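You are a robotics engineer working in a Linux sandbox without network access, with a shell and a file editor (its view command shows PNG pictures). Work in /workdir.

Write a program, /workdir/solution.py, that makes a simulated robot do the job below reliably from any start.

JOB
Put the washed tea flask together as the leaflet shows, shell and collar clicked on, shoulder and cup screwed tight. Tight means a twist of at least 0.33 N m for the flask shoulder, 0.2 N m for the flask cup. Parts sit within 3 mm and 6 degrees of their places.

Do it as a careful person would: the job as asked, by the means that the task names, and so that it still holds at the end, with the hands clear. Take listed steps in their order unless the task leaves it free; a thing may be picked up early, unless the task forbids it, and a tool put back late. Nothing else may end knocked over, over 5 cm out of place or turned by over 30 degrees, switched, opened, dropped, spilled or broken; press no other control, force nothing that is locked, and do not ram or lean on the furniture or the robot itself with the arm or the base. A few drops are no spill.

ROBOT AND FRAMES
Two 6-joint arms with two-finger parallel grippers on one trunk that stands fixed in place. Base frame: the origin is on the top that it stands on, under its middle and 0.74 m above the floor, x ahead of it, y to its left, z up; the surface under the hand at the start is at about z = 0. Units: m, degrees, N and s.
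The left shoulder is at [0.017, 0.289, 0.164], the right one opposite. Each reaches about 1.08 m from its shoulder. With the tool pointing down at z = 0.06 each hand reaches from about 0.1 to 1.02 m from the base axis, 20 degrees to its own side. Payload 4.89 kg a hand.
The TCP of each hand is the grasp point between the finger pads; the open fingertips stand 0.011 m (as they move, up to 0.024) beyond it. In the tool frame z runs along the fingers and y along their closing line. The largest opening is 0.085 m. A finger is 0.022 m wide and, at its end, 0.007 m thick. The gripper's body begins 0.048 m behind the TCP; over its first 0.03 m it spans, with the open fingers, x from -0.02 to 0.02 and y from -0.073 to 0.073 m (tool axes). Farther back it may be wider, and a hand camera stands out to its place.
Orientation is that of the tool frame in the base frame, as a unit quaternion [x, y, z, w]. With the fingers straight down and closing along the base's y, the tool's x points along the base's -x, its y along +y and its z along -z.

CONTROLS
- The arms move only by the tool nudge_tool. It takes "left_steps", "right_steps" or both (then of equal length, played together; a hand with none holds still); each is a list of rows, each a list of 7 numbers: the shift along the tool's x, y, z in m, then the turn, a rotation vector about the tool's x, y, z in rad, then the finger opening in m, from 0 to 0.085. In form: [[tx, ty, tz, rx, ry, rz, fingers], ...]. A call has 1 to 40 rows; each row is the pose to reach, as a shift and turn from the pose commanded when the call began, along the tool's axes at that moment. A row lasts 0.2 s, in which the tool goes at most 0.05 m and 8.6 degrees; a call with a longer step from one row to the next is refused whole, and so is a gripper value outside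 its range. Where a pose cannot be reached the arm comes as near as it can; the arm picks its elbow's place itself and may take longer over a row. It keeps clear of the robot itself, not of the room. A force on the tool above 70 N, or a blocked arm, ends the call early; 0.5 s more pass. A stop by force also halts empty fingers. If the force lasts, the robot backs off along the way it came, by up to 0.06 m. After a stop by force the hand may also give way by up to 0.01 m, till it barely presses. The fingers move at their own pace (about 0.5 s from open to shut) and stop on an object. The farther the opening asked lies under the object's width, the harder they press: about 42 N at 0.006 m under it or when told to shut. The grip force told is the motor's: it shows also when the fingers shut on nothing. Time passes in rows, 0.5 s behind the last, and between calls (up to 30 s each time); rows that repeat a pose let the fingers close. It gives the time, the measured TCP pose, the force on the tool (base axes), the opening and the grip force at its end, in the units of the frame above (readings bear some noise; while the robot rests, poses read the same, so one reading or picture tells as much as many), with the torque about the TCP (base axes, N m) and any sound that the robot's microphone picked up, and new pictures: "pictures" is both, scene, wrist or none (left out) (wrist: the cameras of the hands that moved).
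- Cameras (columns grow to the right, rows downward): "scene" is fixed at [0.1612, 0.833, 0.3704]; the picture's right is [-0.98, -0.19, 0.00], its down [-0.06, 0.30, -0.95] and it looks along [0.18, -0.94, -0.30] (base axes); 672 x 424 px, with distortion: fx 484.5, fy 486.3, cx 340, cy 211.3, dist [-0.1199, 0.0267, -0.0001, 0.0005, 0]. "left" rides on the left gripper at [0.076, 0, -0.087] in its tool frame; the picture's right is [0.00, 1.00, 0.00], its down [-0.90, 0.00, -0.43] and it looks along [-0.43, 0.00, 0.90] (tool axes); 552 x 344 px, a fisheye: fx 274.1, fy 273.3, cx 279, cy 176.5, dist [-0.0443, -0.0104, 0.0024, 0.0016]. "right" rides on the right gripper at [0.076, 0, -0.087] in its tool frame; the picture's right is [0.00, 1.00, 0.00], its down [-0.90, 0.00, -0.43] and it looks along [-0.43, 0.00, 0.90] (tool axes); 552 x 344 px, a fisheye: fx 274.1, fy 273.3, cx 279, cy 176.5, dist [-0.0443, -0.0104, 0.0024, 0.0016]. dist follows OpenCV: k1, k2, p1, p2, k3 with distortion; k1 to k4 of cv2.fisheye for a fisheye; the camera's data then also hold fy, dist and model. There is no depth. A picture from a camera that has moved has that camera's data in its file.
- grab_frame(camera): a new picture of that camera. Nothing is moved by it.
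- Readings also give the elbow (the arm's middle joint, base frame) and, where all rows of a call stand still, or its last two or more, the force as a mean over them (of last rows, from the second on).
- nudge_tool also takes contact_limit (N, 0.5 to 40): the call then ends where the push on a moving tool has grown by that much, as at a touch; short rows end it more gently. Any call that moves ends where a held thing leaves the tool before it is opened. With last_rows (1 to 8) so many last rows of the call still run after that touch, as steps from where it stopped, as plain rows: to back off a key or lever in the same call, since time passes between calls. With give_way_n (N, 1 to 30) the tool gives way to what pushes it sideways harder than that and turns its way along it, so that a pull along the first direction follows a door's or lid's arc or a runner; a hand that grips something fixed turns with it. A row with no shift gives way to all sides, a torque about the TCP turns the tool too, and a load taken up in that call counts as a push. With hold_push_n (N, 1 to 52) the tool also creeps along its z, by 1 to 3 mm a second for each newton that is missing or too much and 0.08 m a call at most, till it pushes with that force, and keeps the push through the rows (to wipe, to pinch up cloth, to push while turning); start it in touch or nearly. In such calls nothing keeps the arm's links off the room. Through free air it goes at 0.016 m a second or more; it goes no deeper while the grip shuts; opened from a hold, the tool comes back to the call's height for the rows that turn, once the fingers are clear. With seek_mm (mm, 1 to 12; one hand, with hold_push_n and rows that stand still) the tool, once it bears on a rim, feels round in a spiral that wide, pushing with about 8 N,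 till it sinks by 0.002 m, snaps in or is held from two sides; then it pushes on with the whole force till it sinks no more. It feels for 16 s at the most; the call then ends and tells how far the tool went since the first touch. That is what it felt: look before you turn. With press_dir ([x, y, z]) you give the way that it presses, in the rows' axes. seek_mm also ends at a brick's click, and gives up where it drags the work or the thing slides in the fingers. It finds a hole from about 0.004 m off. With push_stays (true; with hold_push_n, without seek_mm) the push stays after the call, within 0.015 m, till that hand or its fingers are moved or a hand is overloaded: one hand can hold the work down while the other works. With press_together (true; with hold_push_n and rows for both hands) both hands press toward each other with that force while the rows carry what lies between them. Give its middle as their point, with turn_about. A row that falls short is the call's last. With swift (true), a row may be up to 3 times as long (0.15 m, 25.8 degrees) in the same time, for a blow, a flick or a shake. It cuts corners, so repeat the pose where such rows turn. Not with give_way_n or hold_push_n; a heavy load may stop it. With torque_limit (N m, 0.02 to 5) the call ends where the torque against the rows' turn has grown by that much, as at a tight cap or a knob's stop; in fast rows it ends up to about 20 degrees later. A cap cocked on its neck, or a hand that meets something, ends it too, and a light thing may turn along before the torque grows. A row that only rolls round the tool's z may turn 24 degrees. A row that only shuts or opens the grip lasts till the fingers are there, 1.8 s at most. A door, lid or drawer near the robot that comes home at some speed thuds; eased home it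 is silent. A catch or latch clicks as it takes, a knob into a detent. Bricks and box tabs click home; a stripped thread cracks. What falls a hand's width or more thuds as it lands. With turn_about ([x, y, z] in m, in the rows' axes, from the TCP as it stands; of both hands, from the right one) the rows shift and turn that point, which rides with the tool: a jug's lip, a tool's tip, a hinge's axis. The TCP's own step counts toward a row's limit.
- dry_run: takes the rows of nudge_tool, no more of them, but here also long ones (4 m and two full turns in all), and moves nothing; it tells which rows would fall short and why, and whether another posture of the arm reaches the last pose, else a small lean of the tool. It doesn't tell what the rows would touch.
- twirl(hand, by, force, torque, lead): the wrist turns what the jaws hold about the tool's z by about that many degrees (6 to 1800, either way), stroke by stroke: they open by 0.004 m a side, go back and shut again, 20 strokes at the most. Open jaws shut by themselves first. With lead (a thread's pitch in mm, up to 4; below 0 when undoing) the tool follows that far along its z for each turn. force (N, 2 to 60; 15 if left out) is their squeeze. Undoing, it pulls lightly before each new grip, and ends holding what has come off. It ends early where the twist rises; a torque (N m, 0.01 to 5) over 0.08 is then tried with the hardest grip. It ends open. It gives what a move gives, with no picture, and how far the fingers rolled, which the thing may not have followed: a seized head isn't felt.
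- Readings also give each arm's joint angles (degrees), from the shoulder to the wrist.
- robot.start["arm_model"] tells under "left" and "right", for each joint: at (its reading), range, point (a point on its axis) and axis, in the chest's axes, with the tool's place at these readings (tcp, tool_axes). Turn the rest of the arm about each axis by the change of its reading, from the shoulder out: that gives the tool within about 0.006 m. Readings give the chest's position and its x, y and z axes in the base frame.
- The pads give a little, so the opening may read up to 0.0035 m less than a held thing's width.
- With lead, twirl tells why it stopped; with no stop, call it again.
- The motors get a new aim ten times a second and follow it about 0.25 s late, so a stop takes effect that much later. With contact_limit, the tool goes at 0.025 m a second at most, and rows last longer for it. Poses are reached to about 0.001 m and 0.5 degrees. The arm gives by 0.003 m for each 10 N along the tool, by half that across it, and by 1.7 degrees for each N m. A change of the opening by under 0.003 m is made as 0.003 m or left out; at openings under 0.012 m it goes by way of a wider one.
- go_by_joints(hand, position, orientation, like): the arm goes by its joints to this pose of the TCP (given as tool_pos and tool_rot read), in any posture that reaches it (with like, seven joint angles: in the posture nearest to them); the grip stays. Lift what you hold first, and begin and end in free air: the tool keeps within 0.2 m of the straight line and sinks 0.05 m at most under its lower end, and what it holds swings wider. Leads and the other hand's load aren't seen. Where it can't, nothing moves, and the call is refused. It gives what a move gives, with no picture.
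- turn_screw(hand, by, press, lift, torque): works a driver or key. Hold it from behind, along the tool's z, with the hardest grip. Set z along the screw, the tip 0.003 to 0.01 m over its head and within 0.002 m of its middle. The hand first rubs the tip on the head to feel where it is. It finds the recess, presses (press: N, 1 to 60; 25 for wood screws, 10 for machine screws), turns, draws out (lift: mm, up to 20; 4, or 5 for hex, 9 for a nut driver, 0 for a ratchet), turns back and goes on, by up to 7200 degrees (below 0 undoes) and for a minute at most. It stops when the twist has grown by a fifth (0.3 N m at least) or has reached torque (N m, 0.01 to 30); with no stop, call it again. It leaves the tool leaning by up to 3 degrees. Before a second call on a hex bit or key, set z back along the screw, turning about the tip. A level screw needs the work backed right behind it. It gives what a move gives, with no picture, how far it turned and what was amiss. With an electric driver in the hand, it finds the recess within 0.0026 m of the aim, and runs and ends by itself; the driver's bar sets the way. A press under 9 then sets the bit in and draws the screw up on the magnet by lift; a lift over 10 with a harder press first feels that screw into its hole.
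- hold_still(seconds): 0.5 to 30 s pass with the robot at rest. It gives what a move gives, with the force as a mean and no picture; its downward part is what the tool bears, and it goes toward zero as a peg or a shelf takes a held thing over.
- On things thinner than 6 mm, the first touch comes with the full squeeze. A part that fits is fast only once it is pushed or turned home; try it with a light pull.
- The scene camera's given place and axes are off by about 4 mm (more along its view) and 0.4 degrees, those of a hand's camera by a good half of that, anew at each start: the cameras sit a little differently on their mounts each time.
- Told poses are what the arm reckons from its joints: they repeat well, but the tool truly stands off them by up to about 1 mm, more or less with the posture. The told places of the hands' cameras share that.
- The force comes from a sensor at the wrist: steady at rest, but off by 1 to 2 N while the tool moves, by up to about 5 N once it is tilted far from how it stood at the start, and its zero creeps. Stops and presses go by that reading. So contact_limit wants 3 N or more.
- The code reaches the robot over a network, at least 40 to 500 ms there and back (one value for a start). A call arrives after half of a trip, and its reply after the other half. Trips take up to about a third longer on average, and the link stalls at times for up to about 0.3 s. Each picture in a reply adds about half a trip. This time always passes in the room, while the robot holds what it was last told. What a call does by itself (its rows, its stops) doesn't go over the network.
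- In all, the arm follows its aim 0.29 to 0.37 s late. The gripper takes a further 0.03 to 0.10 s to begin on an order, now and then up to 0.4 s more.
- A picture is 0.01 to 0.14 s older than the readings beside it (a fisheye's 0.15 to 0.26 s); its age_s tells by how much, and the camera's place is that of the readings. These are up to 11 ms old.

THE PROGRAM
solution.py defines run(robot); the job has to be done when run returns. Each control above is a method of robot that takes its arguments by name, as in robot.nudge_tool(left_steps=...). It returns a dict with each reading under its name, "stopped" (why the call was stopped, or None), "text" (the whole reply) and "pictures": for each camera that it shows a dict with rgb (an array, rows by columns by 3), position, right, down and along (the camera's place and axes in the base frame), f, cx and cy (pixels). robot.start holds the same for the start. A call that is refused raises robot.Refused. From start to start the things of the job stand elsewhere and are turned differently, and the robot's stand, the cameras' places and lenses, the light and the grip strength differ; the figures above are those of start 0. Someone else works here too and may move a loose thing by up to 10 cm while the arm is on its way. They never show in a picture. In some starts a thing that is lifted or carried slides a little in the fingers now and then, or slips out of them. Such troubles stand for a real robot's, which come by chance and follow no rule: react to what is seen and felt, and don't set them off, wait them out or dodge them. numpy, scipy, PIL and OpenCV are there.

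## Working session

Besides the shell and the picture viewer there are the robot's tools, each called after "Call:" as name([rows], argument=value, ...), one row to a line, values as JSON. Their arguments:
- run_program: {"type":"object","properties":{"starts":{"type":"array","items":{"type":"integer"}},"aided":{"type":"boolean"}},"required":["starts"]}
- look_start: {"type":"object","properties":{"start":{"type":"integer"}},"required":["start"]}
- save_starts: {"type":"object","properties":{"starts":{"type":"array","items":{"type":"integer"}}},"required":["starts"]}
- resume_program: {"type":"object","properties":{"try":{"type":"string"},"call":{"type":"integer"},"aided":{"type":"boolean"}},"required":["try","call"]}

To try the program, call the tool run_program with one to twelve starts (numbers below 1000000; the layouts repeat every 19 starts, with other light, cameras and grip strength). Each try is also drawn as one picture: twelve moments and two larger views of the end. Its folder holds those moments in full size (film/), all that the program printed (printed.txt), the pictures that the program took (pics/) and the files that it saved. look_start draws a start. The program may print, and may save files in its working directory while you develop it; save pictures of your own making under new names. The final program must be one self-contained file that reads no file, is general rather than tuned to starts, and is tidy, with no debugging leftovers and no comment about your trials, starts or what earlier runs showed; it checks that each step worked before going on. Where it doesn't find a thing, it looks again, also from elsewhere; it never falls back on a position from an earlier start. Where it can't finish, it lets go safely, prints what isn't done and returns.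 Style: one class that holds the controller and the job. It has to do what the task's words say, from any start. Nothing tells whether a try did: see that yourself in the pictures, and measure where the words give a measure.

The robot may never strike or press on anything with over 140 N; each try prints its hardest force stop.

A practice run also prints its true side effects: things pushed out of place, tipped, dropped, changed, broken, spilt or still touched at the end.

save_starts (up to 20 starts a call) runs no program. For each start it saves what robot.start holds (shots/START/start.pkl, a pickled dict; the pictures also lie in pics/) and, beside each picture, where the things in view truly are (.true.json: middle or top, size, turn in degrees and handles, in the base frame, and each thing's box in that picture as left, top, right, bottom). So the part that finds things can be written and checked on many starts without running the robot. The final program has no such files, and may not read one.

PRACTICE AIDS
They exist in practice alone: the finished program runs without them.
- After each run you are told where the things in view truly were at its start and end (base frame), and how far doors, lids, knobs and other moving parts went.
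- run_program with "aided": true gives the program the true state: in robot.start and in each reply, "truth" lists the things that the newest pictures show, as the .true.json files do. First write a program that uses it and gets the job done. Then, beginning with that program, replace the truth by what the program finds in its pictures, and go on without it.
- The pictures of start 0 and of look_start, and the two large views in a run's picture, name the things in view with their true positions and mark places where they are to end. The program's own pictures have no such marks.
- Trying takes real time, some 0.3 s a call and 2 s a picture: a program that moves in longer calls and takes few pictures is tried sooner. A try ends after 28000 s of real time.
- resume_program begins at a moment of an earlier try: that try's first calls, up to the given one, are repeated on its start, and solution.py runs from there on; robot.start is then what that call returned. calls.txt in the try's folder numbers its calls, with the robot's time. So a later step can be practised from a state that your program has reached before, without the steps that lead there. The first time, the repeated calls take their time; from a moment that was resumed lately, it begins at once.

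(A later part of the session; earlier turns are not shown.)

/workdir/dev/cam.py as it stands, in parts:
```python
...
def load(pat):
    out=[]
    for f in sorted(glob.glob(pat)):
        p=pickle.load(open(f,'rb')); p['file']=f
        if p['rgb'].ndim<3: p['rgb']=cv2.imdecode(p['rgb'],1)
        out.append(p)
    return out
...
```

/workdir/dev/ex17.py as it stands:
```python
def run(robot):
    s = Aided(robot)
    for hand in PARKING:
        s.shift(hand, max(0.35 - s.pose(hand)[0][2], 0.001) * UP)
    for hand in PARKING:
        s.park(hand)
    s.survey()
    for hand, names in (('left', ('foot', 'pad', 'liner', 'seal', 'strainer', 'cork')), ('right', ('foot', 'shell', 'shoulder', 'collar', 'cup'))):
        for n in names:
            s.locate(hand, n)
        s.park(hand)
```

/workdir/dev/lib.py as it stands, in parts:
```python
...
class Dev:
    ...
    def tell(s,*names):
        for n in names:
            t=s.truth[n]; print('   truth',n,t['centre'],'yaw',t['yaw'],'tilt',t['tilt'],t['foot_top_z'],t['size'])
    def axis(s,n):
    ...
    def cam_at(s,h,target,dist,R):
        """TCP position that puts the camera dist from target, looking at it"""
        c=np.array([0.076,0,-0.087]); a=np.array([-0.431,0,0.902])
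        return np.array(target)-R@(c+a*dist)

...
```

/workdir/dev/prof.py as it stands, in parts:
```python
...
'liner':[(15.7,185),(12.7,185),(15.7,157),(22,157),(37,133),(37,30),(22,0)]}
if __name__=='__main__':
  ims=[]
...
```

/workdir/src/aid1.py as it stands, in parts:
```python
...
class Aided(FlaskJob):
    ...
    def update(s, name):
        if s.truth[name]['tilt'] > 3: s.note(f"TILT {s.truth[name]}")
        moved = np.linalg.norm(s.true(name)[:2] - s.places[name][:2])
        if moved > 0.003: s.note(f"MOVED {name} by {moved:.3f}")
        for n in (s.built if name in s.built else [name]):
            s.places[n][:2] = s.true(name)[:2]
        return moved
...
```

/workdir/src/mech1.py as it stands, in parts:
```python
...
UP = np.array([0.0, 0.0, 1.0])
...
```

View /workdir/view/a.png

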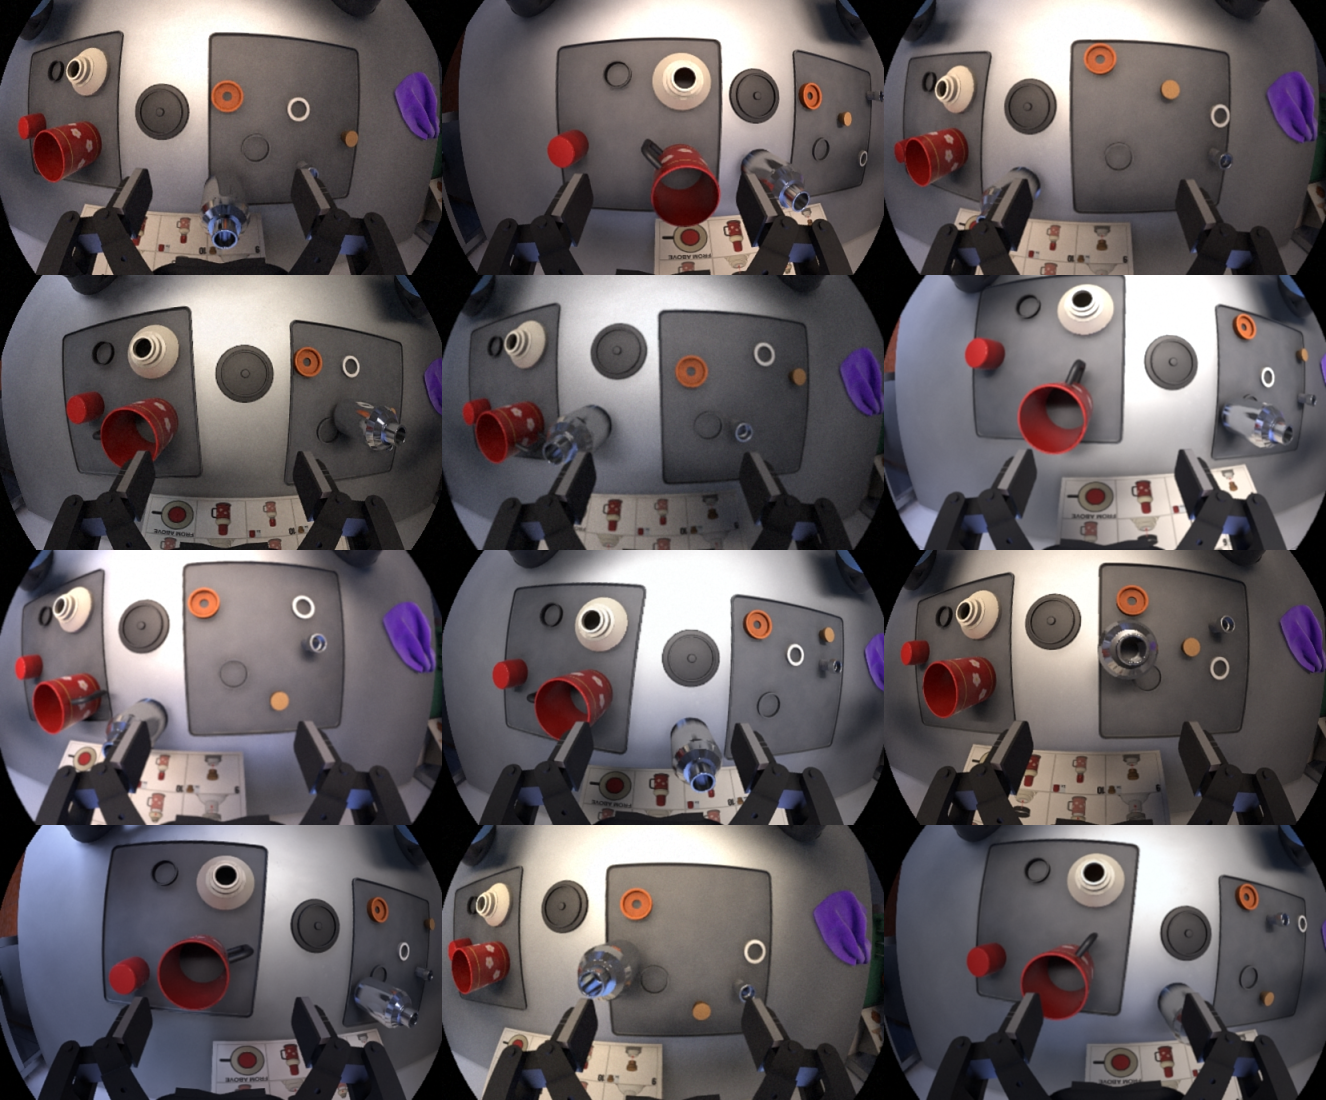

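View /workdir/view/b.png

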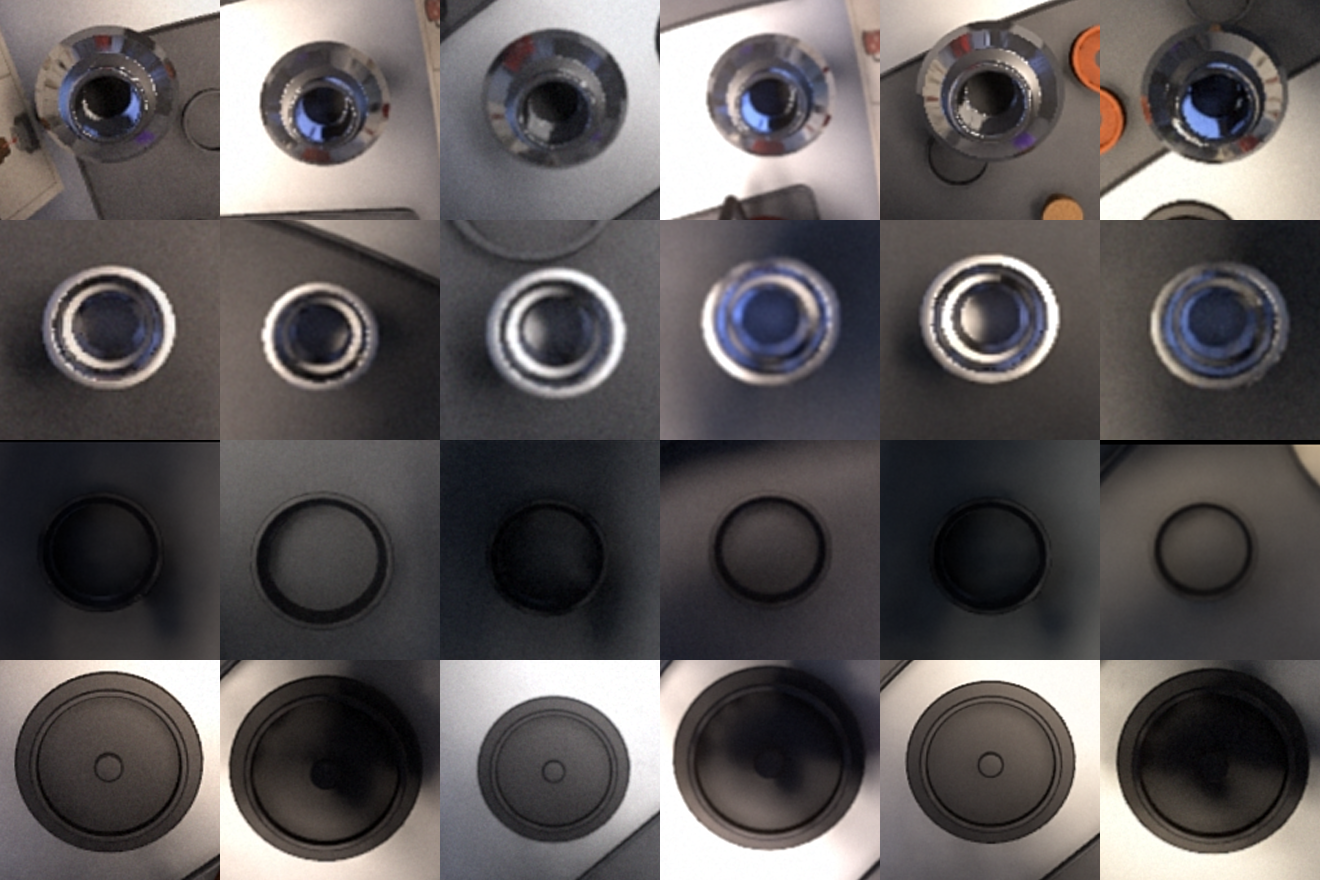

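```bash
cd /workdir; cat > dev/eyes.py <<'E'
import cv2, numpy as np, glob, pickle
from scipy.spatial.transform import Rotation
np.set_printoptions(linewidth=200,suppress=True,precision=2)
MM=1e-3; UP=np.array([0,0,1.])
def circle(a): return np.stack([np.cos(a),np.sin(a),0*a],-1)
def fingertip(w): return np.sqrt(0.0567**2-(w/2-0.0055)**2)-0.032
def loadpics(pat):
    out=[]
    for f in sorted(glob.glob(pat)):
        p=pickle.load(open(f,'rb')); p['file']=f
        p['rgb']=cv2.imdecode(p['rgb'],1)
        p['axes']=Rotation.from_matrix(np.stack([p['right'],p['down'],p['along']],1)).as_matrix()
        p['image']=cv2.GaussianBlur(p['rgb'].astype(np.float32),(0,0),0.6)
        p['tool']=(np.array(p['pos']),Rotation.from_quat(p['rot']))
        out.append(p)
    return out
def truth(p,n):
    for t in p['truth']:
        if t['name'].endswith(n):
            c=np.array([*t['centre'][:2],t['foot_top_z'][0]])
            if n=='shell': c=c-0.021*circle(np.radians(t['yaw']))
            return c
def project(p,P,mount):
    l=(P-p['position'])@p['axes']-mount[:3]
    l=l-np.cross(mount[3:],l)
    r=np.hypot(l[...,0],l[...,1]); th=np.arctan2(r,l[...,2])
    s=th*np.polyval([*p['dist'][::-1],1],th*th)/np.maximum(r,1e-9)
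    return l[...,:2]*s[...,None]*[p['f'],p['fy']]+[p['cx'],p['cy']]
def sample(img,uv):
    uv=uv.astype(np.float32)
    return cv2.remap(img,uv.reshape(len(uv),-1,2),None,cv2.INTER_CUBIC,borderMode=cv2.BORDER_REPLICATE).reshape(*uv.shape[:-1],-1)
CAM=np.array([0.076,0,-0.087])
def in_view(p,P,uv):
    h,w=p['image'].shape[:2]
    ok=(uv[...,0]>30)&(uv[...,0]<w-30)&(uv[...,1]>4)&(uv[...,1]<h-20)
    pos,rot=p['tool']
    ray=(P-pos)@rot.as_matrix()-CAM
    tip=fingertip(p['w'])
    for x in (0.013,0.0,-0.013):
        t=(x-CAM[0])/np.minimum(ray[...,0],-1e-6)
        y=np.abs(ray[...,1]*t)-p['w']/2; back=tip+0.003-CAM[2]-ray[...,2]*t
        ok&=~((t<1)&(back>0)&(((y>-0.003)&(y<0.013+0.6*back))|(back>0.045)))
    return ok
def unhidden(p,circles,pts,place,rot):
    """pts: (circle, sector, 3) in the part's own axes; circles: (r (negative for inner), z)"""
    eye=rot.inv().apply(p['position']-place)
    ok=np.ones(pts.shape[:2],bool)
    for r,z in circles:
        t=(z-pts[...,2])/(eye[2]-pts[...,2])
        rr=np.linalg.norm(pts[...,:2]+t[...,None]*(eye[:2]-pts[...,:2]),axis=-1)
        same=(circles[:,0]*r>0)[:,None]
        ok&=~(same&(t>1e-6)&(rr*np.sign(r)<r+0.0007))
    return ok
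SEC=24
ANG=(np.arange(SEC)[:,None]+np.linspace(-0.4,0.4,5))*2*np.pi/SEC
def edges(p,circles,place,rot,mount,reach):
    own=np.abs(circles[:,0])[:,None,None,None]*circle(ANG)+circles[:,1][:,None,None,None]*UP
    M=rot.as_matrix()
    P=own@M.T+place
    uv=project(p,P,mount)
    tg=project(p,P+1e-4*circle(ANG+np.pi/2)@M.T,mount)-uv
    n=tg[...,::-1]*[1,-1]/np.linalg.norm(tg,axis=-1,keepdims=True)
    s=np.arange(-reach-1,reach+1.01,0.25)
    prof=sample(p['image'],uv[...,None,:]+s[:,None]*n[...,None,:]).mean(2)
    g=np.linalg.norm(prof[...,4:,:]-prof[...,:-4,:],axis=-1); s=s[3:-3]
    a,b,c=g[...,:-2],g[...,1:-1],g[...,2:]
    merit=b*(b>=a)*(b>=c)*np.exp(-0.5*(s/reach)**2*2)
    k=merit.argmax(-1)[...,None]
    a,b,c,m=(np.take_along_axis(v,k,-1)[...,0] for v in (a,b,c,merit))
    off=s[k[...,0]]+0.125*(a-c)/np.minimum(a-2*b+c,-1e-6)
    strength=b/np.sqrt(prof.mean((-1,-2))+20)
    wgt=(m>0)*strength**2/(strength**2+0.6**2)
    ok=in_view(p,P,uv).all(2)&unhidden(p,circles,own[:,:,2],place,rot)
    idx=np.nonzero(ok)
    return dict(own=own[:,:,2][ok],at=(uv[:,:,2]+off[...,None]*n[:,:,2])[ok],normal=n[:,:,2][ok],weight=wgt[ok],circle=idx[0],sector=idx[1])
C={'seal':[(22.5,12),(-16.15,12)],
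'pad':[(28,20),(-23.5,20),(28,0)],
'cork':[(16.4,31)],
'strainer':[(15.7,62),(-12.7,62)],
'foot':[(54,0),(54,7),(43,19),(-40,19)],
'collar':[(26,16),(-23.5,16),(24.5,0),(-21.3,0)],
'shoulder':[(-16.5,69),(21,69),(26.8,58),(51,16)],
'cup':[(26,69),(30.5,0)],
'shell':[(-44,135),(46.5,135)],
'liner':[(15.7,185),(-12.7,185),(37,133)]}
E
cat > dev/geo1.py <<'E'
import sys; sys.path.insert(0,'dev')
from eyes import *
from scipy.optimize import least_squares
I=Rotation.identity()
def bundle(P,names,C,mount=None,reaches=(4,3,2,1.5,1.5),free=True):
    places={n:[truth(p,n) for p in P if truth(p,n) is not None][-1] for n in names}
    use={n:[p for p in P if truth(p,n) is not None and np.abs(truth(p,n)-places[n]).max()<0.0015 and np.linalg.norm(p['position'][:2]-places[n][:2])<0.9*(p['position'][2]-places[n][2]-C[n][0][1]*MM)] for n in names}
    x=np.r_[np.zeros(6) if mount is None else mount,np.zeros(2*len(names))]; x0=x.copy()
    pl=lambda x,i: places[names[i]]+[*x[6+2*i:8+2*i],0]
    for reach in reaches:
        E=[(i,p,edges(p,np.array(C[n])*MM,pl(x,i),I,x[:6],reach)) for i,n in enumerate(names) for p in use[n]]
        def res(x): return np.concatenate([((project(p,e['own']+pl(x,i),x[:6])-e['at'])*e['normal']).sum(1)*e['weight'] for i,p,e in E]+[(x[:6]-x0[:6])*(100 if free else 1e6)])
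        s=least_squares(res,x,loss='cauchy',f_scale=0.2*reach,x_scale=1e-3,max_nfev=5); x=s.x
    return x[:6],{n:pl(x,i) for i,n in enumerate(names)},use,np.median(np.abs(s.fun)),(x[6:]*1e3)
if __name__=='__main__':
  out={}
  for s in range(100,112):
    A=loadpics(f'runs/024_start{s}/shot*.pkl')
    for h,names,more in (('left',['pad','seal','cork','foot'],['strainer','liner']),('right',['shoulder','cup','shell','foot'],['collar'])):
        P=[p for p in A if p['cam']==h]
        m,pl,use,med,d=bundle(P,names,C)
        m2,pl2,use2,_,d2=bundle(P,more,C,m,(2,2,1.5),False)
        print(s,h,m[:3]*1e3,np.degrees(m[3:]),'med %.2f'%med,d,d2)
        pl.update(pl2); use.update(use2)
        out[s,h]=(m,pl,{n:[p['file'] for p in v] for n,v in use.items()})
  pickle.dump(out,open('dev/geo1.pkl','wb'))
E
time python3 dev/geo1.py
```

```text
100 left [ 0.91  1.83 -3.4 ] [-0.16  0.16 -0.14] med 0.25 [ 0.02  0.7  -0.71  0.51 -0.42  0.19  0.1   0.89] [-0.62 -0.12  0.27  0.09]
100 right [ 1.68 -0.4  -1.63] [-0.21  0.07  0.2 ] med 0.28 [1.89 0.64 2.06 0.48 1.6  0.79 1.96 1.72] [2.17 0.27]
101 left [ 0.7  -2.45 -1.36] [-0.01  0.27  0.11] med 0.27 [ 0.55  0.2   0.45  0.26  0.06 -0.05  0.35  0.27] [ 0.47 -0.37  1.15 -0.78]
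101 right [0.81 0.45 1.9 ] [ 0.02 -0.05  0.19] med 0.28 [-0.17  0.58 -0.23  0.53 -0.45 -0.09 -0.51  1.24] [-0.32  0.68]
102 left [ 1.22 -3.42  2.1 ] [-0.16  0.43 -0.22] med 0.26 [-0.66 -0.43 -0.52 -0.3  -0.47 -0.24 -0.66 -0.34] [-0.71 -0.47 -0.17  0.03]
102 right [ 3.59 -2.2  -1.46] [-0.09  0.12  0.3 ] med 0.29 [ 0.65 -1.83  0.07 -1.35  0.35 -1.46  0.11 -1.96] [ 0.63 -2.13]
103 left [ 1.92 -0.29 -2.29] [-0.25  0.   -0.02] med 0.23 [-0.46 -0.26 -0.51 -0.39 -0.5  -0.46  0.1   0.03] [-0.73 -0.77 -0.29 -0.16]
103 right [-0.24 -2.26 -2.78] [-0.04 -0.    0.01] med 0.26 [-1.18  0.3  -1.92 -0.09 -1.84  0.48 -1.05  0.31] [-1.27 -0.38]
104 left [-0.87 -2.1   1.85] [-0.09 -0.19 -0.15] med 0.25 [ 0.1   0.53 -0.58  0.34 -0.42  0.36 -0.53  0.42] [-0.07 -0.4  -0.33  0.07]
104 right [-0.07 -1.07 -5.35] [-0.19  0.1  -0.03] med 0.28 [1.2  0.83 1.04 0.7  1.24 0.44 1.25 0.44] [1.07 0.93]
105 left [-0.46  0.2   0.04] [-0.16  0.14 -0.21] med 0.23 [ 0.03 -0.32  0.09 -0.41 -0.02 -0.23  0.34 -0.34] [-0.09 -0.63  0.11 -0.33]
105 right [ 1.08 -0.85 -3.61] [-0.03  0.18 -0.15] med 0.31 [-1.38  0.14 -0.56  0.6  -1.11  0.42 -0.57  0.27] [-0.49  0.35]
106 left [0.51 0.47 1.05] [-0.22  0.13 -0.13] med 0.31 [1.23 1.25 1.04 1.46 0.88 1.41 1.22 1.01] [0.62 0.52 1.12 0.29]
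106 right [-0.01  0.39  2.91] [0.02 0.07 0.08] med 0.33 [ 0.94 -0.63  1.11 -0.73  0.71 -0.84  0.81  0.51] [ 1.31 -0.39]
107 left [ 2.18 -1.03  1.98] [ 0.03  0.19 -0.19] med 0.23 [ 0.09 -0.56  0.23 -0.44  0.2  -0.36 -0.29 -0.4 ] [ 0.1  -0.45 -0.04 -0.69]
107 right [ 2.27  0.01 -3.94] [ 0.01  0.03 -0.2 ] med 0.31 [-0.15 -0.51 -0.41 -0.38 -0.61  0.08 -1.11  0.75] [-0.27  0.49]
108 left [0.99 0.85 4.05] [-0.35  0.05 -0.12] med 0.28 [-1.07  0.91 -1.06  0.34 -1.05  0.59 -0.75  1.05] [-0.85  0.08 -0.88  0.63]
108 right [ 0.28 -1.4  -4.49] [0.09 0.19 0.08] med 0.27 [-0.64 -0.92 -0.25 -0.91 -0.89 -0.74 -0.82 -0.82] [-0.53 -0.93]
109 left [ 1.57 -2.23  1.76] [-0.29  0.37 -0.14] med 0.22 [ 0.33 -0.18  0.25 -0.    0.2  -0.07  0.37 -0.24] [ 0.12 -0.42  0.42  0.01]
109 right [ 1.64 -0.02 -2.18] [-0.22 -0.05  0.02] med 0.28 [ 0.17  1.33  0.41  1.14 -0.21  1.32 -0.56  1.35] [-0.02  0.96]
110 left [-2.11 -0.38  1.88] [-0.26 -0.05 -0.1 ] med 0.20 [-0.08  0.51 -0.35  0.41 -0.27  0.51 -0.47  0.7 ] [-0.36  0.2   0.19  0.22]
110 right [3.08 0.33 0.23] [-0.16  0.24 -0.09] med 0.36 [ 0.39  0.46  1.4  -0.02  0.92  0.61  0.37  0.22] [ 0.74 -0.1 ]
111 left [ 0.58 -0.17  0.89] [0.21 0.14 0.26] med 0.28 [-0.9  -0.13 -0.46 -0.03 -0.47 -0.07 -1.42 -0.17] [-0.7  -0.42 -0.43  0.14]
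111 right [-3.08  3.33 -3.87] [ 0.01  0.   -0.05] med 0.30 [ 0.23 -0.62  0.15 -0.66 -0.46 -1.47 -0.63 -0.46] [ 0.45 -0.31]
real	0m29.316s
user	0m50.497s
sys	0m0.218s
```

```bash
cd /workdir; ls; ls src dev runs | head -100; wc -l src/*.py dev/*.py
```

```text
dev
pics
runs
shots
solution.py
src
start0
view
dev:
c6.pkl
cal1.py
cal2.py
cam.py
ex1.py
ex10.py
ex11.py
ex12.py
ex13.py
ex14.py
ex15.py
ex16.py
ex17.py
ex2.py
ex3.py
ex4.py
ex5.py
ex6.py
ex7.py
ex8.py
ex9.py
eyes.py
fit.py
geo1.pkl
geo1.py
lay.py
lib.py
prof.py

runs:
002_start1
003_start10
004_start10
005_start5
006_start5
007_start5
008_start6
009_start6
010_start5
011_start5
012_start5
013_start5
014_start5
015_start5
016_start5
017_start5
018_start5
019_start3
020_start3
021_start5
022_start5
023_start5
024_start100
024_start101
024_start102
024_start103
024_start104
024_start105
024_start106
024_start107
024_start108
024_start109
024_start110
024_start111

src:
aid1.py
mech1.py
   84 src/aid1.py
  489 src/mech1.py
   33 dev/cal1.py
   37 dev/cal2.py
   31 dev/cam.py
   13 dev/ex1.py
   24 dev/ex10.py
   35 dev/ex11.py
   16 dev/ex12.py
   13 dev/ex13.py
   19 dev/ex14.py
   16 dev/ex15.py
   20 dev/ex16.py
   11 dev/ex17.py
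   16 dev/ex2.py
   46 dev/ex3.py
   38 dev/ex4.py
   33 dev/ex5.py
   35 dev/ex6.py
   20 dev/ex7.py
   19 dev/ex8.py
   12 dev/ex9.py
   85 dev/eyes.py
   63 dev/fit.py
   26 dev/geo1.py
   19 dev/lay.py
  106 dev/lib.py
   27 dev/prof.py
 1386 total
```

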